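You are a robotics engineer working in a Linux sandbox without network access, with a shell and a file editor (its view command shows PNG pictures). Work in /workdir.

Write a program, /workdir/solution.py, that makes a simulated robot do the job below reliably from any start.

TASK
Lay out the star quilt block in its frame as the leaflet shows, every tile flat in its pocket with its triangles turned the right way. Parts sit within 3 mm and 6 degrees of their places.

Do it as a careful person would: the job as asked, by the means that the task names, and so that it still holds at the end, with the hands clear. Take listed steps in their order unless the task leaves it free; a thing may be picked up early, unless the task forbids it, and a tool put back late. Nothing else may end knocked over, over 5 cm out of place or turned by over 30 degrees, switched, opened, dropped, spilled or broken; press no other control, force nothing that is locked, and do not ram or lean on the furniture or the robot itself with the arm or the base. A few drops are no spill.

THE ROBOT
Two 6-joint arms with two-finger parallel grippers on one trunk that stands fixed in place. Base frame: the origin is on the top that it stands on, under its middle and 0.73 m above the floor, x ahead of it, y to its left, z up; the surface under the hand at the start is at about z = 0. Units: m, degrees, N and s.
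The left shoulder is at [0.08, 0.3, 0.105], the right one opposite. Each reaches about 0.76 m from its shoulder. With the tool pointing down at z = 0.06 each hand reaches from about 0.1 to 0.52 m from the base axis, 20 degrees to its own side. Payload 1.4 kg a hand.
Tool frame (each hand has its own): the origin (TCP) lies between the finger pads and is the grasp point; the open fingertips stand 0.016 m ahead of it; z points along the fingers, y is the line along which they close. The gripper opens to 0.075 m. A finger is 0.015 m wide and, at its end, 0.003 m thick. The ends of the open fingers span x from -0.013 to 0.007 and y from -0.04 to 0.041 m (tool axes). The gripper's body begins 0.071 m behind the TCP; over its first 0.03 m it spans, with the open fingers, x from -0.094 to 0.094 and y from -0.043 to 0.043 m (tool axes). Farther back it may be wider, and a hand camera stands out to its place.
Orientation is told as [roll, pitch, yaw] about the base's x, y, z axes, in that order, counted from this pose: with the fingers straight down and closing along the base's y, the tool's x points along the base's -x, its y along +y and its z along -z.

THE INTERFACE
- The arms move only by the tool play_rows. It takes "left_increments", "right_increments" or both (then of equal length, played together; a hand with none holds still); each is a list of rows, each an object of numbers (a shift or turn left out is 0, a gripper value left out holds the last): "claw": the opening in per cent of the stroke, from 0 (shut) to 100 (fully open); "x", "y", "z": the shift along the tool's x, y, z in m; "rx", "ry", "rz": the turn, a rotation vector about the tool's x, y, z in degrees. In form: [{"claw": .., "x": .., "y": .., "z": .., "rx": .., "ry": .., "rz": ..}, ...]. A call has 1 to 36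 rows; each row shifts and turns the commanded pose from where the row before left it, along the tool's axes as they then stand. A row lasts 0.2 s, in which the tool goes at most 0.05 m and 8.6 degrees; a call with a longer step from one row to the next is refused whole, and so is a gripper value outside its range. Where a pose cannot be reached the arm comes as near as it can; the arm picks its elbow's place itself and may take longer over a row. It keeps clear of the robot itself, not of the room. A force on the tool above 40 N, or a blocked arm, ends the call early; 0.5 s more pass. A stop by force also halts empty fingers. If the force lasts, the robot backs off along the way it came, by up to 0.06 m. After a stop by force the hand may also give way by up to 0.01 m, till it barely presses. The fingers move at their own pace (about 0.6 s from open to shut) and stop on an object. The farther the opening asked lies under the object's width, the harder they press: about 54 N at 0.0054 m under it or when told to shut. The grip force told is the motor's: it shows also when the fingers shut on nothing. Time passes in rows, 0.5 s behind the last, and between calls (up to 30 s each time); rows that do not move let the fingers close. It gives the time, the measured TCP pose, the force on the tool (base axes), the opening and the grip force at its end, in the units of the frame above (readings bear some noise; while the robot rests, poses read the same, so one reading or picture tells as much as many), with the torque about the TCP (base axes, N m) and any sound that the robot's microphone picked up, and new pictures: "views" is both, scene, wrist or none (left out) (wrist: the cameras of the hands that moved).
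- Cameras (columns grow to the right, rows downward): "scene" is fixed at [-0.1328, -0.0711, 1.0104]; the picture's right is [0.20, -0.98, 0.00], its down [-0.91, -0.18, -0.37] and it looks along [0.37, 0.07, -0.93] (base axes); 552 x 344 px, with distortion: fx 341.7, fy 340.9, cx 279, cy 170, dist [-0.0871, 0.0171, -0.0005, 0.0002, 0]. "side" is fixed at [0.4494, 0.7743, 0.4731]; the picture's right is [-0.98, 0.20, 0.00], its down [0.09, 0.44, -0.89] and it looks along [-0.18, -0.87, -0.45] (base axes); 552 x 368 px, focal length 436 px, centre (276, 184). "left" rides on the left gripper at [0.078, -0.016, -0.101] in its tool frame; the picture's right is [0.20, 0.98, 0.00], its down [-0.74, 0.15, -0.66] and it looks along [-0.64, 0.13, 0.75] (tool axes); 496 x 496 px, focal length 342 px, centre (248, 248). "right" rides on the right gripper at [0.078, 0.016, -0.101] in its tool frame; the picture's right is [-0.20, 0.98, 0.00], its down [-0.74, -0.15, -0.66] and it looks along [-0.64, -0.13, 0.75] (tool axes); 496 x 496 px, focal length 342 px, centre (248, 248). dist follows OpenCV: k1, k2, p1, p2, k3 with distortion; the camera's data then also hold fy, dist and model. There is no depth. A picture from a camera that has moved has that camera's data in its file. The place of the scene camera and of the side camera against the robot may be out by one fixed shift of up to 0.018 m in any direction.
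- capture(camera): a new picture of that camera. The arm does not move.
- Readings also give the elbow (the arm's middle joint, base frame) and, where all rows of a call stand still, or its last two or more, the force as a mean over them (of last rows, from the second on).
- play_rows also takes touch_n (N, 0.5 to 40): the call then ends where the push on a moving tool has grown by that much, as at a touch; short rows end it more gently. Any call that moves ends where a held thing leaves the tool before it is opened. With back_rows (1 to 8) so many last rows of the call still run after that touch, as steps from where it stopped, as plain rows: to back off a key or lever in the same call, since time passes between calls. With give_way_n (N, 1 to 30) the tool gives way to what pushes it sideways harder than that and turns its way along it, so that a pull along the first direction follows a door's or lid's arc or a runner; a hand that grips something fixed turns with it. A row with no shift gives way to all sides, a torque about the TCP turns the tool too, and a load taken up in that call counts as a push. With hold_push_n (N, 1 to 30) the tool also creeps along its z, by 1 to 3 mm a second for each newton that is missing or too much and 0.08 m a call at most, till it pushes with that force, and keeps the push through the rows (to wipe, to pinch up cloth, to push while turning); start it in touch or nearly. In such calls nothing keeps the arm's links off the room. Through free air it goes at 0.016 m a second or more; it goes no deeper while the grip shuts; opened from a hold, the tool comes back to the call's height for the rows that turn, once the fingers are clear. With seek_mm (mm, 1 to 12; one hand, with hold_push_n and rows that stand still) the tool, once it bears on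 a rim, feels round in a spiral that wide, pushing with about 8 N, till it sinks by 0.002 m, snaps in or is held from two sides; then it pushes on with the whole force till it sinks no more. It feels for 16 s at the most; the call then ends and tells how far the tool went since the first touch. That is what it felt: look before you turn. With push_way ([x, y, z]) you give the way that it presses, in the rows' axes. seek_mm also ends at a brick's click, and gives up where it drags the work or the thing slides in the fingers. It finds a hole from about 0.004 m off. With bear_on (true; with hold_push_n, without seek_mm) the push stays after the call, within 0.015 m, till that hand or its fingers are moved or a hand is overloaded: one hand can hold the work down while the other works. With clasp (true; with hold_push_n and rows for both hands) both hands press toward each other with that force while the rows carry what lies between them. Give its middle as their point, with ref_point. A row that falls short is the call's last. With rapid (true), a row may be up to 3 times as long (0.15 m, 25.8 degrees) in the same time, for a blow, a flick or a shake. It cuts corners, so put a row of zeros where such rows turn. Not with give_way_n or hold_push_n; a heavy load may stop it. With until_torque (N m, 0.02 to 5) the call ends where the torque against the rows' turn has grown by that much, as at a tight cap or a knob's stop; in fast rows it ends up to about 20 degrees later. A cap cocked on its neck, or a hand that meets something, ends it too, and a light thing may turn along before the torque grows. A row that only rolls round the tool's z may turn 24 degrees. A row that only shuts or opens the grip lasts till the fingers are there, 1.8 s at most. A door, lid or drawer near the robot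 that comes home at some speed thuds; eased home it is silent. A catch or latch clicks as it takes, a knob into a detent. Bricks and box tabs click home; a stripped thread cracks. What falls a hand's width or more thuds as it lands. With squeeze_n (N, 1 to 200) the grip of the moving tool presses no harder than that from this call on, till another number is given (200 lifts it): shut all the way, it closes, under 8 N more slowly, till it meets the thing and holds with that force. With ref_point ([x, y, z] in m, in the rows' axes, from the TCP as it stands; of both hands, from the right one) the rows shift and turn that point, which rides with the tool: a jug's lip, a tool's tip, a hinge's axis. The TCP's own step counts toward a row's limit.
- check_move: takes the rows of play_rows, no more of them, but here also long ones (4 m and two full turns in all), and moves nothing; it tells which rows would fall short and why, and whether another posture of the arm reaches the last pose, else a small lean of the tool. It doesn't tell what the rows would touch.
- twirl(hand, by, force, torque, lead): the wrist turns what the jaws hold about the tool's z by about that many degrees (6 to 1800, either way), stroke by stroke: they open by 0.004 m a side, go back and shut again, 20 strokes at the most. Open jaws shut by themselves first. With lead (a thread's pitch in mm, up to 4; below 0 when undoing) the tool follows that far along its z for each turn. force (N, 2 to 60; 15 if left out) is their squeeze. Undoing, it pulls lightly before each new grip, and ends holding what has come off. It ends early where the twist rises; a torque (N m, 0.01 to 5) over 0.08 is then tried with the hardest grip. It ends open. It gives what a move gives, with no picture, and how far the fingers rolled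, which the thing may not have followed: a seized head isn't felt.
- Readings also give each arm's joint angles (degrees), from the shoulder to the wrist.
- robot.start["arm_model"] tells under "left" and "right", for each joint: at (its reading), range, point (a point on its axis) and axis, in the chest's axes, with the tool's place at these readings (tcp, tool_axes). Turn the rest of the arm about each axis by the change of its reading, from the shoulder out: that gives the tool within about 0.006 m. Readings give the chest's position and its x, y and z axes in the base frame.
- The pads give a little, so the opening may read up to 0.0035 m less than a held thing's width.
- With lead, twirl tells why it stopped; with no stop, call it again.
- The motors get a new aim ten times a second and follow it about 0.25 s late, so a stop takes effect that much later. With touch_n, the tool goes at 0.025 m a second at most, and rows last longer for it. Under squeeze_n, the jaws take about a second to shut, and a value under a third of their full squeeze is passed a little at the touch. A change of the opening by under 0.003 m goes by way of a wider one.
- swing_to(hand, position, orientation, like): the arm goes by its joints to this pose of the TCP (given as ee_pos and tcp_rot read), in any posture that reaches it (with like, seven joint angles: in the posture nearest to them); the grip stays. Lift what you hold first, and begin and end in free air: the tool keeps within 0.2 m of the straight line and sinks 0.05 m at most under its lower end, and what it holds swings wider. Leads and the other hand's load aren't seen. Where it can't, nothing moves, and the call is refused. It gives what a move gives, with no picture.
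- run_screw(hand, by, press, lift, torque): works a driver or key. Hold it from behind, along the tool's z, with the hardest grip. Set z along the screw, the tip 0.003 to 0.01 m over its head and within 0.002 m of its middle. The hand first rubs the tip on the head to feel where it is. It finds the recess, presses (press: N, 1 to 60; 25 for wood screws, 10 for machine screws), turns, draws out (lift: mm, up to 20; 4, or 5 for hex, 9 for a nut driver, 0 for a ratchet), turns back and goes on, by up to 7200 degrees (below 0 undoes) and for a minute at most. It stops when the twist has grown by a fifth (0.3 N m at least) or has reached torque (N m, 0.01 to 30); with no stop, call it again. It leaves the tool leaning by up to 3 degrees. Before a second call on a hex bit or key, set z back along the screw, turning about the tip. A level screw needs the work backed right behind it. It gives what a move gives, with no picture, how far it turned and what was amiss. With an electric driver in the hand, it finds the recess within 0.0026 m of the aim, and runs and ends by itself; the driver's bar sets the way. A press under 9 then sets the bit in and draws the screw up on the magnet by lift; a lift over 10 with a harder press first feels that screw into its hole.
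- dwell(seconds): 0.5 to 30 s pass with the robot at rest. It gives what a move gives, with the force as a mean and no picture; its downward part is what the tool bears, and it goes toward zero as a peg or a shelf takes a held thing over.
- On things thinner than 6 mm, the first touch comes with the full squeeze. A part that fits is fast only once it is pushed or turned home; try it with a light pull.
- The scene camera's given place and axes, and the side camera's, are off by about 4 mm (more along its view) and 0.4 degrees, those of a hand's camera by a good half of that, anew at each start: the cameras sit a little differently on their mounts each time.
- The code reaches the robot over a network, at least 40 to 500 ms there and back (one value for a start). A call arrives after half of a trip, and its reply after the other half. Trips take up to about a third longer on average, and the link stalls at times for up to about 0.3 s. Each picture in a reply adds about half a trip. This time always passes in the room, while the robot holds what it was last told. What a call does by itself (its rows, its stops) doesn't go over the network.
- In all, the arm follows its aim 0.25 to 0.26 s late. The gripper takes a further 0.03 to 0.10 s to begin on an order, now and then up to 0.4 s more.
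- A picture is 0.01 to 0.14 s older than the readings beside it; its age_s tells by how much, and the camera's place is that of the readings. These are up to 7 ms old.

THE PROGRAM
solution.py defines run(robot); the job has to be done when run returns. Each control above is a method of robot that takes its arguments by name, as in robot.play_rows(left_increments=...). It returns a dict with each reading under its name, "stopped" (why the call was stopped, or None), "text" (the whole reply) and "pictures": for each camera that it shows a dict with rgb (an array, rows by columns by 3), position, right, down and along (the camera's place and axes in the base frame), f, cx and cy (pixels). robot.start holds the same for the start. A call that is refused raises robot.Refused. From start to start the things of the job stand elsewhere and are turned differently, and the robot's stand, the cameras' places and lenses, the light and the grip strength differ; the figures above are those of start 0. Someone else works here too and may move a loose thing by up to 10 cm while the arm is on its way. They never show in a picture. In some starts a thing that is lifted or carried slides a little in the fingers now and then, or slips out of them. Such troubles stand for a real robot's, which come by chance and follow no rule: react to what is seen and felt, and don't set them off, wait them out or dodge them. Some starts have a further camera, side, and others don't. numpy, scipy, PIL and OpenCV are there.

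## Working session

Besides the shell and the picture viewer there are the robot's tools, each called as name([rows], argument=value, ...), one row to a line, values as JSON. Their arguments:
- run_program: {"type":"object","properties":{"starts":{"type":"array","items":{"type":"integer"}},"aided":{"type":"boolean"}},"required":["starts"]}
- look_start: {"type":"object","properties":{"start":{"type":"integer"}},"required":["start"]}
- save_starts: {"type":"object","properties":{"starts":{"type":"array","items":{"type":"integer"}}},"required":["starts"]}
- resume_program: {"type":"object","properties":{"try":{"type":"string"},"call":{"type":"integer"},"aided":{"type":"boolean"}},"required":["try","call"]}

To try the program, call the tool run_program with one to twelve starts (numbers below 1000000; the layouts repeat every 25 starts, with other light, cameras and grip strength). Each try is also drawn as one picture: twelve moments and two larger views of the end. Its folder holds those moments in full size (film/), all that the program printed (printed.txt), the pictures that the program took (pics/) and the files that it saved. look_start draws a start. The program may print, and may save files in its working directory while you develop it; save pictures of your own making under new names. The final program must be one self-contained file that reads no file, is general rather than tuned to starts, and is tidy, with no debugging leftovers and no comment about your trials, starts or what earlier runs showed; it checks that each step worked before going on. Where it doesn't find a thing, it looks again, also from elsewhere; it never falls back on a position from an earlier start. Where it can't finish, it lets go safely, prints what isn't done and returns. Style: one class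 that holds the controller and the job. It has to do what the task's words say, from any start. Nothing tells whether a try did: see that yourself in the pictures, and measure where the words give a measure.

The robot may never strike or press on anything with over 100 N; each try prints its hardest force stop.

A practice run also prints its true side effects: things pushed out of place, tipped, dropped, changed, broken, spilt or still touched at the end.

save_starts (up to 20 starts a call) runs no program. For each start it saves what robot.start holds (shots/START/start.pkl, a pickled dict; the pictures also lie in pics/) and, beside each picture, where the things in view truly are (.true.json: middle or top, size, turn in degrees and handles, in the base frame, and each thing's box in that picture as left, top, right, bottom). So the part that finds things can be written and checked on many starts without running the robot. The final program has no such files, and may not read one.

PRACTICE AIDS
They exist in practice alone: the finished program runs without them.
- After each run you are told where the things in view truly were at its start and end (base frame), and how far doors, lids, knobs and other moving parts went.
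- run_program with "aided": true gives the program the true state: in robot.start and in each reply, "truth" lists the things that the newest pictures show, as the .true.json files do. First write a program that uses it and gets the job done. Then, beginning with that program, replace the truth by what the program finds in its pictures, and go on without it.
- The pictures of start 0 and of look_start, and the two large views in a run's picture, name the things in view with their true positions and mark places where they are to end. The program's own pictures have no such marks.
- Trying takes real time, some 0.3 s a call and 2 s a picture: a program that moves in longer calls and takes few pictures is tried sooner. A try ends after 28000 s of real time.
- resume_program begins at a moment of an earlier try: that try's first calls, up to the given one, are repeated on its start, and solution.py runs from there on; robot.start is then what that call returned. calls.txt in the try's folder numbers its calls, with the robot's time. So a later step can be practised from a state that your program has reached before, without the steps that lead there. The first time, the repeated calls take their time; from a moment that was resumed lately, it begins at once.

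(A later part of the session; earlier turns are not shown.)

```bash
cd /workdir && cat src/6job.py
```

```text
    # ------------------------------------------------------------------ the job

    def scene(self):
        return self.robot.capture(camera="scene")["pictures"]["scene"]

    def look_at(self, arm, points, rolls):
        """Look at some points with a hand's camera; None if the arm finds no pose for it."""
        for tool in self.vantages(arm, points, rolls):
            if self.travel(arm, tool, opening=STROKE):
                return self.look(arm)
        return None

    def look_closer(self, arm, tile):
        """Give a tile whose place is only roughly known a look of its own."""
        if tile.rough and self.knows(tile):
            self.look_at(arm, carry(tile.pose, SQUARE * [0.05, 0.05, 0.01]), (-90, -45, 0, 45, 90))

    def stretch(self, arm):
        """Hold the arm out ahead, which uncovers what it hides when parked."""
        self.rise(arm)
        path = self.route(arm, self.from_polar(arm, [0.34, -SIDE[arm.hand] * 10 * DEG, 0.12, 0, 0, 0]))
        return path is not None and self.play(arm, path)

    def take_bearings(self):
        """Find the frame, learn both arms' errors against it, and find the tiles."""
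        pictures = [self.robot.start["pictures"]["scene"]]
        found = [self.find_frame(self.view_of(pictures[0]))]
        self.bench = found[0].pose if found[0].score > 0.3 else None
        for shift_arm in (self.park, self.stretch, self.park):
            for arm in self.arms:
                shift_arm(arm)
            pictures.append(self.scene())
            found.append(self.find_frame(self.view_of(pictures[-1])))
            best = max(found, key=lambda frame: frame.score)
            if best.score > 0.35:
                break
        self.bench = best.pose
        self.belief[-3:] = *best.pose[:2, 3], yaw_of(best.pose)
        for arm in sorted(self.arms, key=lambda arm: np.hypot(*(best.pose[:3, 3] - arm.points[0])[:2])):
            for rolls in ((-20, 0, 20), (60, 90), (-60, -90), (-40, 40), (0,)):
                if arm.looks < 3:
                    self.look_at(arm, carry(self.frame(), np.array([p.seat[:3, 3] for p in self.pockets])), rolls)
        self.bench = self.frame()
        self.scene_fix = pose(at=self.bench[:3, 3] - best.pose[:3, 3])
        for picture in pictures[::-1]:
            self.survey(picture)
        return any(arm.looks for arm in self.arms)

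    def look_round(self, place):
        """Look at a spot of the table with the nearer hand, or else with the other."""
        points = place + SQUARE * [0.06, 0.06, 0]
        for arm in sorted(self.arms, key=lambda arm: np.hypot(*(place - arm.points[0])[:2])):
            if self.look_at(arm, points, (-90, -45, 0, 45, 90)):
                break

    def searches(self):
        """Ever wider ways of looking for a tile that is not known; pauses after each."""
        self.wary = True
        for shift_arm in (self.park, self.stretch):
            for arm in self.arms:
                shift_arm(arm)
            self.survey(self.scene())
            yield True
        self.duds = []
        places = [(x, y, 0.025) for x in (-0.14, -0.05, 0.04, 0.12) for y in np.arange(-0.42, 0.43, 0.12)]
        for place in sorted(places, key=lambda place: np.hypot(*place[:2])):
            self.look_round(carry(self.bench, np.array(place)))
            yield True

    def note_mishap(self, T):
        """From now on reckon with tiles in odd places, and have a look under this pose."""
        self.wary = True
        self.mishaps.append(np.r_[T[:2, 3], SEAT])

    def has_tile(self, arm):
        """Whether the fingers still stand as far apart as a tile is wide."""
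        if arm.held and arm.opening < 0.037:
            arm.held = None
            self.note_mishap(self.tool(arm))
        return arm.held is not None

    def aims(self, move, T):
        """The tool's poses just short of a tile at this pose and round it."""
        goal = (flat(*T[:3, 3], yaw_of(T)) if move.level else T) @ move.hold
        way = np.array([0, 0, 1]) if move.level else -goal[:3, 2] if move.place is None else T[:3, 2]
        depth = ((carry(T, CORNERS) - carry(goal, np.array([0, 0, FINGERTIP]))) @ way).max()
        return nudged(goal, np.r_[(depth + 0.01) * way, 0, 0, 0]), goal

    def approach(self, move):
        """Bring the open fingers round a tile, by sight. Gives that pose, or None if the plan no longer holds."""
        arm, tile, planned = move.arm, move.tile, move.tile.pose
        over, goal = self.aims(move, planned)
        if not self.travel(arm, self.aloft(over if move.place is None else goal), then=[goal], opening=STROKE):
            move.trouble[move.choice] += NEVER
            self.look_closer(arm, tile)
            return None
        crowding = self.crowding(goal[None], tile)[0]
        for stage in range(5):
            if not any(tile is seen for seen in self.look(arm).measured):
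                move.trouble[move.choice[:2]] += 3
                self.look_closer(arm, tile)
                if not self.knows(tile) or (tile.rough and move.trouble.min(2).sum() > 8):
                    self.forget(tile)
                    self.duds.append((tile.colour, planned))
                return None
            alike = tile.pose
            if tile.colour == "green" or move.place is None:
                alike = alike @ flat(0, 0, 0, np.round(yaw_of(inverse(alike) @ planned) / np.pi * 2) * np.pi / 2)
            if tile.colour == "green":
                tile.pose = alike
            change, (over, goal) = gap(planned, alike), self.aims(move, alike)
            if (tile.pocket or np.hypot(*change[:2]) > 0.015 or np.abs(change[3:]).max() > 10 * DEG
                    or self.crowding(goal[None], tile)[0] > crowding + 2):
                move.trouble[move.choice] += 0.1
                return None
            if stage and self.misfit(arm, over, 0.002, 0.004, 2 * DEG)[1] < 1:
                self.settle(arm, goal, level=0.0018, height=0.0015, turn=2 * DEG, tries=5)
                if self.misfit(arm, goal, 0.0035, 0.003, 4 * DEG)[1] < 1:
                    return goal
                break
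            widths = np.array([0.06, 0.056, 0.052, 0.049]) + 0.008 * move.skew
            opening = next((w for w in widths if self.finger_room(goal[None], w, tile)[0] > 0.0015), widths[-1])
            if not self.settle(arm, over, level=0.0014, height=0.003, tries=5, opening=None if stage else opening):
                break
        move.trouble[move.choice[:2]] += 0.5
        move.trouble[move.choice] += 4
        return None

    def pick(self, move):
        arm, tile = move.arm, move.tile
        goal = self.approach(move)
        if goal is not None:
            self.set_grip(arm, 0.03)
            if 0.037 < arm.opening < 0.056:
                arm.held = Record(colour=tile.colour, grip=inverse(goal) @ tile.pose, sure=False)
                self.forget(tile)
                self.shift(arm, [0, 0, 0.012, 0, 0, 0], pace=0.006)
            else:
                move.trouble[move.choice] += 4
                tile.rough = self.wary = True
                self.set_grip(arm, 0.052)
        self.rise(arm)
        return self.has_tile(arm)

    def let_go(self, arm):
        """Ease the fingers open, so that they don't spring against the neighbours, draw them out upwards,
        and see where the tile lies."""
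        tile = self.new_tile(arm.held.colour, self.tool(arm) @ arm.held.grip)
        tile.rough, arm.held = False, None
        self.set_grip(arm, *arm.opening + np.linspace(-0.005, 0.0053, 4))
        self.shift(arm, [0, 0, 0.022 + max(0, gap(arm.aim, arm.read)[2]), 0, 0, 0], pace=0.006)
        self.rise(arm, opening=STROKE)
        self.doubt[-3:, -3:] += np.diag([0.0005, 0.0005, 0.2 * DEG]) ** 2
        self.look(arm)
        return tile

    def insert(self, move):
        """Carry the held tile to its pocket, line it up by sight and set it in."""
        arm = move.arm

        def goal(height):
            return raised(self.frame() @ move.place, height) @ inverse(arm.held.grip)

        def watch():
            view = self.look(arm) if self.has_tile(arm) else None
            return view is not None and view.located and arm.held.sure and square()

        def square():
            closing = np.abs(arm.held.grip[1, :2]).max() > np.cos(6 * DEG)
            upright = tilt_of(pose(DOWN) @ arm.held.grip) < 35 * DEG
            return closing and upright and not self.blockers(self.frame() @ move.place)

        def hover(height, **tolerances):
            return self.settle(arm, goal(height), **tolerances) and self.has_tile(arm)

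        if not self.travel(arm, self.aloft(goal(0)), then=[goal(0)]) or not watch():
            return False
        if self.crowding(goal(0)[None])[0] > 8 or not hover(0.027, level=0.002, height=0.005, tries=3):
            return False
        for _ in range(4):
            for _ in range(5):
                if not hover(0.011, level=0.0008, height=0.0025, turn=0.8 * DEG, tries=5) or not watch():
                    return False
                if self.misfit(arm, goal(0.011), 0.0011, 0.003, 1.2 * DEG)[1] < 1:
                    break
            self.lower(arm, goal(0))
            if not watch():
                return False
            proud = heights(self.tool(arm) @ arm.held.grip)[4:].max() + HALF[2] - SEAT
            if proud < 0.0035:
                return self.let_go(arm).pocket is not None
            self.shift(arm, [0, 0, 0.006 + max(0, gap(arm.aim, arm.read)[2]), 0, 0, 0])
            if proud > 0.014 or not self.has_tile(arm) or self.crowding(goal(0)[None])[0] > 8:
                break
        return False

    def lower(self, arm, goal):
        """Sink to a pose at which the held tile rests on something, and press lightly."""
        for attempt in range(3):
            step = gap(self.tool(arm), goal)
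            spare = 0.011 - gap(arm.aim, arm.read)[2]
            sink = max(step[2] - 0.001, -spare) if attempt else step[2] - 0.001
            if step[2] > -0.0006 or spare < 0.001:
                break
            if not self.shift(arm, [0.5 * step[0], 0.5 * step[1], sink, 0, 0, 0], pace=0.003):
                break

    def set_aside(self, move):
        """Put the held tile down on a free spot, as flat as can be; on the planned spot if that can be done."""
        arm = move.arm
        self.rise(arm)
        if not self.has_tile(arm):
            return
        tools = self.restings(arm.held.grip, self.spots())
        costs = tilt_of(tools @ arm.held.grip) / (10 * DEG) + tilt_of(tools @ pose(DOWN)) / (40 * DEG)
        if move.pocket is None and move.place is not None:
            tools, costs = np.vstack([tools, [move.place @ move.hold]]), np.r_[costs, -10]
        costs += self.reach_costs(arm, tools) + self.crowding(tools) + 3 * apart(tools, self.tool(arm))
        for _ in range(12):
            tool, place = tools[costs.argmin()], tools[costs.argmin()] @ arm.held.grip
            if costs.min() < NEVER / 2 and self.travel(arm, self.aloft(tool), then=[tool]) and self.has_tile(arm):
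                self.look(arm)
                if not self.blockers(place, room=0.058):
                    spot = min(self.spots(0), key=lambda spot: apart(spot, place))
                    goal = raised(tool, max(spot[2, 3] - HALF[2] - heights(tool @ arm.held.grip).min(), -0.004))
                    if self.settle(arm, raised(goal, 0.008), level=0.003, height=0.003, turn=2 * DEG):
                        self.lower(arm, goal)
                        if self.has_tile(arm):
                            self.let_go(arm)
            if not self.has_tile(arm):
                return
            costs += NEVER * (apart(tools, tool) < 0.03) * (np.abs(gap(tools, tool)[:, 5]) < 100 * DEG)
        self.put_down(arm)

    def put_down(self, arm):
        """Lower the held tile where it is, till it rests on something, and let it go."""
        for _ in range(20):
            resting = gap(arm.aim, arm.read)[2] > 0.009 or heights(self.tool(arm) @ arm.held.grip).min() < 0.001
            if resting or not self.shift(arm, [0, 0, -0.006, 0, 0, 0]):
                break
        if self.has_tile(arm):
            self.let_go(arm)

    def carry_out(self, move):
        """Make one move. After a slip or a failed insertion, look at the place where it happened."""
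        arm = move.arm
        if self.pick(move) and move.pocket:
            if self.insert(move):
                self.wary &= bool(self.strays()) or any(self.lacking(colour) > 0 for colour in COLOURS)
            elif self.has_tile(arm) or not self.mishaps:
                move.pocket.trouble[move.choice[0]] += 0.3
                move.pocket.trouble[move.choice[0], (move.choice[1] + move.turn) % 4] += 1
                self.note_mishap(self.frame() @ move.place)
        if self.has_tile(arm):
            self.set_aside(move)
        while self.mishaps:
            self.look_round(self.mishaps.pop())

    def inspect(self):
        """Look over the block once more. False if a pocket is not filled as it should be."""
        unchecked = [tile for tile in self.tiles if tile.pocket]
        for _ in range(6):
            if unchecked:
                points = np.array([tile.pose[:3, 3] for tile in unchecked[:4]])
                arm = min(self.arms, key=lambda arm: np.hypot(*(points.mean(0) - arm.points[0])[:2]))
                view = self.look_at(arm, points, (-90, -45, 0, 45, 90))
                unchecked = [tile for tile in unchecked[1:] + unchecked[:1]
                             if not (view and any(tile is seen for seen in view.measured))]
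        return not any(self.open_pockets(colour) for colour in COLOURS)

    def lay_out(self):
        """Fill the pockets colour by colour, in the leaflet's order. A colour is left once nothing more helps."""
        colours, best = list(COLOURS), -1
        while any(self.open_pockets(colour) for colour in colours):
            placed = len(self.tiles) - len(self.loose())
            if placed > best:
                best, patience, searches = placed, PATIENCE, self.searches()
            colour = next(colour for colour in colours if self.open_pockets(colour))
            move = self.choose(colour) if patience else None
            if move:
                self.carry_out(move)
                patience -= 1
            elif not (patience and next(searches, False)):
                colours.remove(colour)
                best = -1

    def run(self):
        try:
            for _ in range(2 if self.take_bearings() else 0):
                self.lay_out()
                if self.inspect():
                    break
        except self.robot.Refused as refusal:
            print("The robot refused a call:", refusal)
        for arm in self.arms:
            if self.has_tile(arm):
                self.put_down(arm)
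            self.park(arm)
        missing = [pocket for colour in COLOURS for pocket in self.open_pockets(colour)]
        for pocket in missing:
            print(f"Not done: the {pocket.colour} tile in row {pocket.row + 1}, column {pocket.column + 1}.")
        if not missing:
            print("The star block is laid out.")


def run(robot):
    QuiltBlock(robot).run()
```

```bash
cd /workdir && cat src/1head.py src/2arm.py
```

```text
"""Lay out the star quilt block: blue pinwheel, gold points, green corners.

The scene camera gives the rough layout. Each hand camera is then fitted to the
known shapes (fingers, frame, tiles), which tells where the hand truly is, so
every grasp and every insertion is steered by sight and checked afterwards.
Poses are 4 x 4 matrices in the base frame, in metres and radians.
"""
from types import SimpleNamespace as Record

import cv2
import numpy as np
from scipy.optimize import linear_sum_assignment
from scipy.spatial.transform import Rotation

HANDS = ("left", "right")
SIDE = {"left": 1, "right": -1}
DEG = np.pi / 180
DOWN = np.diag([-1.0, 1.0, -1.0])

# A tile's coloured corner is at (+x, +y) in its own axes.
HALF = np.array([0.022, 0.022, 0.010])
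SQUARE = np.array([[1, 1, 1], [-1, 1, 1], [-1, -1, 1], [1, -1, 1]])
CORNERS = np.vstack([SQUARE * [0.02186, 0.02186, 0.010], SQUARE * [0.0216, 0.0216, -0.009]])
FACE_NORMALS = np.array([[0, 0, 1], [0, 0, 1], [0, 1, 0], [-1, 0, 0],
                         [0, -1, 0], [1, 0, 0], [0, 0, -1]], float)
OUTSIDE, FLANK, CREAM, PRINT = range(4)
# The colour step from each print to its surroundings, chosen to be blind to the printed dots.
FADE = {"blue": (0.5, 0, -1), "gold": (-1, -0.3, 0.35), "green": (0.5, -1, 0.3)}
# Each edge: its two corners, the face on its left and the face on its right.
EDGES = np.array([[0, 1, 0, 2], [1, 2, 1, 3], [2, 3, 1, 4], [3, 0, 0, 5], [1, 3, 0, 1],
                  [4, 5, 2, 6], [5, 6, 3, 6], [6, 7, 4, 6], [7, 4, 5, 6],
                  [0, 4, 2, 5], [1, 5, 3, 2], [2, 6, 4, 3], [3, 7, 5, 4]])
# Four spots on each face, at which its colour is tried.
SPOTS = np.array([[[13, 13, 10], [15, -7, 10], [-7, 15, 10], [5, 5, 10]],
                  [[-13, -13, 10], [-15, 7, 10], [7, -15, 10], [-5, -5, 10]],
                  *(SQUARE[:, [0, 2, 1]] * [14, 22, 4] @ Rotation.from_euler("z", angle, degrees=True).as_matrix()
                    for angle in (0, 270, 180, 90)),
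                  SQUARE * [13, 13, -10]]).reshape(-1, 3) * 1e-3

# The frame and its surroundings, in the frame's axes: the origin lies on the table under its middle.
PITCH = 0.0525
BAR = ((0.0036, 0.0246), (0.0026, 0.0258))
FRAME_BOX = np.array([0.1125, 0.1125, 0.026])
BOARD_BOX = np.array([0.125, 0.335, 0.011])
SEAT = 0.029
PLAY = np.array([0.0008, 0.0008, 1.5 * DEG])
LEAFLET_FOOT, LEAFLET_SLOPE, LEAFLET_HALF, LEAFLET_TOP = 0.128, 0.6, 0.215, 0.27
BACK_WALL, SIDE_WALL = 0.33, -0.58

# The leaflet's block, far row first: each tile's colour and where its coloured corner points.
PATTERN = (("green NW", "gold SW", "gold SE", "green NW"),
           ("gold NE", "blue NE", "blue SE", "gold NW"),
           ("gold SE", "blue NW", "blue SW", "gold SW"),
           ("green NW", "gold NW", "gold NE", "green NW"))
QUARTERS = {"NW": 0, "SW": 1, "SE": 2, "NE": 3}
COLOURS = ("blue", "gold", "green")

# The hand camera, the outline of one shut finger and the hand's hull, in tool axes.
CAMERA_AT = np.array([0.0782, -0.0163, -0.1002])
CAMERA_AXES = np.array([[0.2030, 0.9792, 0.0], [-0.7386, 0.1531, -0.6565], [-0.6429, 0.1333, 0.7543]])
FINGER = np.array([[6.6, 21.7, -46.3], [6.5, 7.2, -11.7], [6.4, 2.4, 15.7],
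                   [5.4, 0.0, 15.5], [-7.1, 0.0, 14.9], [-45.2, 1.8, -29.9]]) * 1e-3
FINGER_ROOT = np.array([[-70, 2, -60], [7, 0, -66], [7, 26, -66]]) * 1e-3
FINGER_HULL = np.array([[6.5, 2.4, 15.5], [-7, 1.5, 15], [0, 0, 15.5], [6.5, 4.2, 5], [-15, 2, 5],
                        [6.5, 7, -12], [-23, 3, -4], [-33, 3, -15], [-45, 4, -30], [-58, 4, -36],
                        [-70, 5, -42], [-82, 5, -47], [-94, 6, -52], [7, 26, -60], [-45, 20, -60]]) * 1e-3
BODY_HULL = np.array([[-94, 43, -71], [-94, 15, -71], [94, 30, -90], [94, 0, -90], [50, 20, -110]]) * 1e-3
BODY_ROW = 377
WRIST = np.array([-0.044, 0, 0])
FINGERTIP = 0.0155
PAD_GIVE = 0.0004
STROKE = 0.075

# The arms. What is learnt of each: joint offsets, sag of three joints, the camera's turn,
# and a joint error that is forgotten as the joint moves on.
JOINTS = [0, 1, 3, 4, 5, 6]
BACKLASH = np.array([0.14, 0.04, 0.02, 0.04, 0.03, 0.06]) * DEG
ARM_DOUBT = np.r_[[2.0] * 6, [3.0] * 3, [0.25] * 3, 0.08, 0.3, 0.3, 0.3, 0.12, 0.12] * DEG
ARM_MEMORY = np.r_[[np.inf] * 12, 1, 15, 15, 15, 1, 1] * DEG
FRAME_DOUBT = np.array([0.015, 0.015, 2 * DEG])
MAST = np.array([0.0, 0.0])

# The height of the fingertips on the way: as a rule, and while a tile may stand or lean somewhere.
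LOW_ROAD, HIGH_ROAD = 0.068, 0.105
# Grasp styles: lean about the closing line, shift off the middle, skew to the flanks, and cost.
# The shifted ones are for tiles in cramped places, which are then put down and gripped anew.
STYLES = ((0, 0, 0, 0), (-10, 0, 0, 0.2), (10, 0, 0, 0.3), (-20, 0, 0, 0.7), (20, 0, 0, 0.9),
          (15, 0.011, 0, 1.5), (25, 0.011, 0, 2), (15, 0.009, 20, 3), (15, 0.009, -20, 3),
          (25, 0.009, 20, 3.5), (25, 0.009, -20, 3.5))
CRAMPED = np.array(STYLES)[:, 1] > 0
# Holds for stray tiles: lean about the closing line, shift along the flank, and how much shallower.
HOLDS = np.array([(lean * DEG, along, back) for lean in range(-180, 180, 10)
                  for along in (-0.012, 0, 0.012) for back in (0, 0.004)])
STEEP = 24 * DEG
REGRIP = 4.0
NEVER = 1000.0
PATIENCE = 35


def pose(turn=np.eye(3), at=(0, 0, 0)):
    out = np.tile(np.eye(4), np.shape(turn)[:-2] + (1, 1))
    out[..., :3, :3], out[..., :3, 3] = turn, at
    return out


def spin(vector):
    return Rotation.from_rotvec(vector).as_matrix()


def turn_of(matrix):
    return Rotation.from_matrix(matrix[..., :3, :3]).as_rotvec()


def flat(x, y, z, yaw):
    return pose(spin([0, 0, yaw]), (x, y, z))


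def inverse(T):
    return pose(T[:3, :3].T, -T[:3, :3].T @ T[:3, 3])


def carry(T, points):
    if T.ndim > 2:
        return points @ T[:, :3, :3].transpose(0, 2, 1) + T[:, None, :3, 3]
    return points @ T[:3, :3].T + T[:3, 3]


def raised(T, height):
    out = T.copy()
    out[..., 2, 3] += height
    return out


def nudged(T, step, pivot=None):
    """T shifted by step[:3] and turned by step[3:] about the pivot (base axes)."""
    pivot = T[:3, 3] if pivot is None else pivot
    turn = spin(step[3:])
    return pose(turn @ T[:3, :3], turn @ (T[:3, 3] - pivot) + pivot + step[:3])


def gap(T, goal):
    """The step that nudges T onto the goal."""
    turn = turn_of(goal[..., :3, :3] @ np.swapaxes(T[..., :3, :3], -1, -2))
    return np.concatenate([goal[..., :3, 3] - T[..., :3, 3], turn], -1)


def apart(A, B):
    """The level distance between two poses."""
    return np.linalg.norm(A[..., :2, 3] - B[..., :2, 3], axis=-1)


def yaw_of(T):
    return np.arctan2(T[..., 1, 0] - T[..., 0, 1], T[..., 0, 0] + T[..., 1, 1])


def tilt_of(T):
    return np.arccos(np.clip(T[..., 2, 2], -1, 1))


def heights(T):
    """The heights of a tile's corners."""
    return carry(T, HALF * np.sign(CORNERS))[..., 2]


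def wrap(angle, period=2 * np.pi):
    return (angle + period / 2) % period - period / 2


def ramp(value, low, high):
    return np.clip((value - low) / (high - low), 0, 1)


def above_box(points, half):
    """The distance from a box that is open downwards; negative inside."""
    out = np.concatenate([np.abs(points[..., :2]), points[..., 2:]], -1) - half
    return np.linalg.norm(np.maximum(out, 0), axis=-1) + np.minimum(out.max(-1), 0)


def spread(shift, turn):
    """A covariance from deviations in millimetres and degrees."""
    return np.diag(np.r_[np.ones(3) * shift * 1e-3, np.ones(3) * turn * DEG] ** 2)


def sample(image, uv):
    """Bilinear values of an image at pixel places of any shape; 0 outside."""
    points = np.clip(uv, -99, 9999).reshape(-1, 2).astype(np.float32) - 0.5
    count = len(points)
    points = np.pad(points, ((0, -count % 512 + 512 * (count == 0)), (0, 0))).reshape(-1, 512, 2)
    values = cv2.remap(image, points, None, cv2.INTER_LINEAR)
    return values.reshape((-1,) + image.shape[2:])[:count].reshape(uv.shape[:-1] + image.shape[2:])


class QuiltBlock:
    """The controller and the job."""

    def __init__(self, robot):
        self.robot = robot
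        self.random = np.random.default_rng(0)
        self.arms = [self.new_arm(hand, index) for index, hand in enumerate(HANDS)]
        self.belief = np.zeros(2 * len(ARM_DOUBT) + 3)
        self.doubt = np.diag(np.r_[ARM_DOUBT, ARM_DOUBT, FRAME_DOUBT] ** 2)
        self.bench = self.scene_fix = None
        self.tiles, self.duds = [], []
        self.pockets = [self.new_pocket(row, column) for row in range(4) for column in range(4)]
        self.grasps, self.holds = self.new_grasps(), self.new_holds()
        self.wary, self.mishaps = False, []
        self.note(robot.start)
        for arm in self.arms:
            arm.aim = arm.read
            self.fit_mount(arm, robot.start["pictures"][arm.hand])

    # ------------------------------------------------------------------ arm model

    def new_arm(self, hand, index):
        start = self.robot.start
        model = start["arm_model"][hand]
        chest = pose(Rotation.from_matrix(np.transpose(start["chest axes"])).as_matrix(), start["chest position"])
        axes = np.array(model["axis"])[JOINTS] @ chest[:3, :3].T
        mirror = np.array([1, SIDE[hand], 1])
        camera = Rotation.from_matrix((CAMERA_AXES * mirror).T * [SIDE[hand], 1, 1]).as_matrix()
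        return Record(hand=hand, part=slice(index * len(ARM_DOUBT), (index + 1) * len(ARM_DOUBT)),
                      zero=np.radians(model["at"])[JOINTS], limits=np.radians(model["range"])[JOINTS],
                      points=carry(chest, np.array(model["point"])[JOINTS]),
                      axes=axes / np.linalg.norm(axes, axis=1, keepdims=True),
                      home=chest @ pose(Rotation.from_matrix(np.transpose(model["tool_axes"])).as_matrix(),
                                        model["tcp"]),
                      joints=np.radians(model["at"])[JOINTS], slack=np.zeros(6),
                      bracket=pose(camera, CAMERA_AT * mirror), mount=pose(camera, CAMERA_AT * mirror),
                      mount_support=-1, looks=0, held=None, parked=False)

    def forward(self, arm, joints):
        """Tool poses, Jacobians and joint places for rows of joint angles."""
        chain, axes, points = pose(np.tile(np.eye(3), (len(joints), 1, 1))), [], []
        for axis, point, angle in zip(arm.axes, arm.points, (joints - arm.zero).T):
            axes.append(chain[:, :3, :3] @ axis)
            points.append(chain[:, :3, :3] @ point + chain[:, :3, 3])
            turn = spin(np.outer(angle, axis))
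            chain = chain @ pose(turn, point - turn @ point)
        tools, axes, points = chain @ arm.home, np.stack(axes, 1), np.stack(points, 1)
        jacobians = np.concatenate([np.cross(axes, tools[:, None, :3, 3] - points), axes], 2)
        return tools, jacobians.transpose(0, 2, 1), points

    def error_slopes(self, arm, joints):
        """How each learnt figure moves the true tool away from the read one."""
        tools, jacobians, points = self.forward(arm, joints)
        ends = np.concatenate([points[:, 1:4], tools[:, None, :3, 3]], 1)
        masses = (ends[:, 1:] + ends[:, :-1]) / 2
        loads = [(np.cross(masses[:, k:] - ends[:, k, None], [0, 0, -1]).sum(1) * jacobians[:, 3:, k + 1]).sum(1)
                 for k in range(3)]
        camera = np.concatenate([np.zeros((len(joints), 3, 3)), tools[:, :3, :3]], 1)
        return np.concatenate([jacobians, jacobians[:, :, 1:4] * np.stack(loads, 1)[:, None], camera, jacobians], 2)

    def remembered(self, arm, joints):
        """The share of each learnt figure that still holds at these joint angles."""
        return np.exp(-np.tile(np.abs(joints - arm.joints), 3) / ARM_MEMORY)

    def errors(self, arm, joints):
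        """The steps from read to true tool poses at these joint angles."""
        figures = self.belief[arm.part] * self.remembered(arm, joints)
        return np.einsum("nij,nj->ni", self.error_slopes(arm, joints), figures)

    def tool(self, arm):
        """Where the hand truly is, as far as is known."""
        slopes = self.error_slopes(arm, arm.joints[None])[0]
        return nudged(arm.read, slopes @ self.belief[arm.part] + slopes[:, :6] @ arm.slack)

    def polar(self, arm, T):
        """A tool pose as the wrist's radius and bearing, the height, the roll and the lean."""
        wrist = T[..., :3, :3] @ WRIST + T[..., :3, 3] - arm.points[0]
        bearing, yaw = np.arctan2(wrist[..., 1], wrist[..., 0]), yaw_of(T[..., :3, :3] @ DOWN)
        lean = turn_of(spin(np.multiply.outer(-yaw, [0, 0, 1])) @ T[..., :3, :3] @ DOWN)
        return np.stack([np.hypot(wrist[..., 0], wrist[..., 1]), bearing, T[..., 2, 3],
                         wrap(yaw - bearing), lean[..., 0], lean[..., 1]], -1)

    def from_polar(self, arm, values):
        radius, bearing, height, roll, *lean = values
        turn = spin([0, 0, bearing + roll]) @ spin([*lean, 0]) @ DOWN
        at = (arm.points[0] - turn @ WRIST)[:2] + radius * np.array([np.cos(bearing), np.sin(bearing)])
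        return pose(turn, (*at, height))

    def solve(self, arm, goals):
        """Joint readings that put the hand truly at these poses, and their room to the joint limits."""
        away = self.polar(arm, goals) - self.polar(arm, arm.home)
        joints = np.tile(arm.zero, (len(goals), 1))
        joints[:, 0] += away[:, 1] * np.sign(arm.axes[0, 2])
        joints[:, 5] += away[:, 3] * np.sign(arm.axes[5, 2])
        for _ in range(9):
            tools, jacobians, _ = self.forward(arm, joints)
            miss, across = gap(tools, goals), jacobians.transpose(0, 2, 1)
            damped = np.linalg.solve(across @ jacobians + 1e-5 * np.eye(6), across)
            step = np.einsum("nij,nj->ni", damped, miss)
            joints += step * np.minimum(1, 0.5 / (np.abs(step).max(1, keepdims=True) + 1e-9))
        joints -= np.einsum("nij,nj->ni", damped, self.errors(arm, joints))
        room = np.minimum(joints - arm.limits[:, 0], arm.limits[:, 1] - joints).min(1)
        return joints, np.where(np.abs(miss).max(1) < 0.002, room, -1)

    # ------------------------------------------------------------------ motion

    def note(self, reply):
        """Take in new readings."""
        for arm in self.arms:
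            joints = np.radians(reply[arm.hand + "_joint angles"])[JOINTS]
            keep, fresh = np.ones(len(self.belief)), np.zeros(len(self.belief))
            keep[arm.part] = self.remembered(arm, joints)
            fresh[arm.part] = ARM_DOUBT ** 2 * (1 - keep[arm.part] ** 2)
            self.belief, self.doubt = self.belief * keep, self.doubt * np.outer(keep, keep) + np.diag(fresh)
            arm.slack = np.clip(arm.slack - (joints - arm.joints), -BACKLASH, BACKLASH)
            turn = Rotation.from_euler("xyz", reply[arm.hand + "_tcp_rot"], degrees=True).as_matrix()
            arm.joints, arm.read = joints, pose(turn @ DOWN, reply[arm.hand + "_ee_pos"])
            arm.opening = reply[arm.hand + "_width"]

    def rows(self, start, path, pace, twist):
        rows = []
        for goal in path:
            step = inverse(start) @ goal
            turn = turn_of(step)
            count = int(max(np.linalg.norm(step[:3, 3]) / pace, np.linalg.norm(turn) / twist)) + 1
            for done in range(count):
                values = np.r_[spin(-turn * done / count) @ step[:3, 3], turn / DEG] / count
                rows.append(dict(zip(("x", "y", "z", "rx", "ry", "rz"), values.tolist())))
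            start = goal
        return rows

    def play(self, arm, path, pace=0.03, opening=None):
        """Lead the commanded pose along a path. False if the arm was stopped or fell short."""
        rows = self.rows(arm.aim, path, pace, 7.5 * DEG)
        if opening is not None:
            rows[0]["claw"] = 100 * opening / STROKE
        arm.aim, arm.parked = path[-1], False
        for first in range(0, len(rows), 36):
            reply = self.robot.play_rows(**{arm.hand + "_increments": rows[first:first + 36]})
            self.note(reply)
            if reply["stopped"] or "out of reach" in reply["text"]:
                arm.aim = arm.read
                return False
        if np.linalg.norm(gap(arm.aim, arm.read)[:3]) > 0.03:
            arm.aim = arm.read
        return True

    def set_grip(self, arm, *openings):
        rows = [{"claw": 100 * float(opening) / STROKE} for opening in openings]
        self.note(self.robot.play_rows(**{arm.hand + "_increments": rows}))

    def shift(self, arm, step, pace=0.01, opening=None):
        return self.play(arm, [nudged(arm.aim, np.asarray(step, float))], pace, opening)

    def misfit(self, arm, goal, level, height, turn):
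        """The step to a goal for the fingertips, and its size as a share of the tolerances."""
        tool = self.tool(arm)
        tip = pose(at=(0, 0, FINGERTIP))
        miss = gap(tool @ tip, goal @ tip)
        return gap(tool, goal), max(np.hypot(*miss[:2]) / level, abs(miss[2]) / height, np.abs(miss[3:]).max() / turn)

    def settle(self, arm, goal, level=0.001, height=0.0015, turn=1.0 * DEG, tries=7, opening=None):
        """Bring the hand to a near pose, working off what friction and sag leave. False if it was held up."""
        for _ in range(tries):
            step, size = self.misfit(arm, goal, level, height, turn)
            if size < 1 and opening is None:
                break
            bearing_down = step[2] < -height and gap(arm.aim, arm.read)[2] > 0.012
            if bearing_down or not self.shift(arm, step * (1 if size > 4 else 0.7), opening=opening):
                return False
            opening = None
        return True

    def road(self):
        return HIGH_ROAD if self.wary else LOW_ROAD

    def rise(self, arm, opening=None):
        """Lift the fingertips straight up to the height for travel."""
        for _ in range(3):
            lack = self.road() - carry(self.tool(arm), np.array([0, 0, FINGERTIP]))[2]
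            if (lack < 0.005 and not opening) or not self.shift(arm, [0, 0, max(lack, 0), 0, 0, 0], 0.015, opening):
                break
            opening = None

    def route(self, arm, goal, then=()):
        """Commanded poses that swing the hand to a goal clear of the room and the robot, or None.
        The poses in `then` have to be open from there as well."""
        here = self.tool(arm)
        first, last = self.polar(arm, here), self.polar(arm, goal)
        need = min(0.012, self.room_around(arm, np.array([here, goal])).min() - 0.003)
        for low, high in ((0.22, 1.0), (0.25, 0.41), (0.27, 0.37), (0.29, 0.32), (0.26, 0.26)):
            corners = np.array([first, first, last, last])
            corners[1:3, 0] = np.clip(corners[1:3, 0], low, high)
            path = []
            for a, b in zip(corners, corners[1:]):
                turn = max(abs(b - a)[[1, 3, 4, 5]].max(), abs((b - a)[[1, 3]].sum()))
                count = int(np.ceil(max(abs(b - a)[[0, 2]].max() / 0.03, turn / (14 * DEG))))
                path += [self.from_polar(arm, values) for values in np.linspace(a, b, count + 1)[1:]]
            path = np.array(path[:-1] + [goal] + list(then))
            joints, room = self.solve(arm, path)
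            if room.min() < 0.5 * DEG or self.room_around(arm, path[:len(path) - len(then)]).min() < need:
                continue
            aims = [nudged(T, -error) for T, error in zip(path, self.errors(arm, joints))]
            rows = self.rows(arm.aim, aims[::-1][::1 + len(aims) // 37][::-1], 1.0, np.pi)
            if "fall short" not in self.robot.check_move(**{arm.hand + "_increments": rows})["text"]:
                return aims[:len(aims) - len(then)]
        return None

    def travel(self, arm, goal, then=(), opening=None):
        """Go to a pose above the work, with the other arm out of the way."""
        for other in self.arms:
            if other is not arm:
                self.park(other)
        self.rise(arm)
        path = self.route(arm, goal, then)
        return path is not None and self.play(arm, path, opening=opening)

    def park(self, arm):
        """Fold the arm up and away to its own side."""
        for bearing in (40, 25, 10, 0):
            goal = self.from_polar(arm, [0.23, SIDE[arm.hand] * bearing * DEG, 0.12, 0, 0, 0])
            if not arm.parked and self.room_around(arm, goal[None])[0] > 0.03:
                self.rise(arm)
                path = self.route(arm, goal)
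                arm.parked = path is not None and self.play(arm, path)
```

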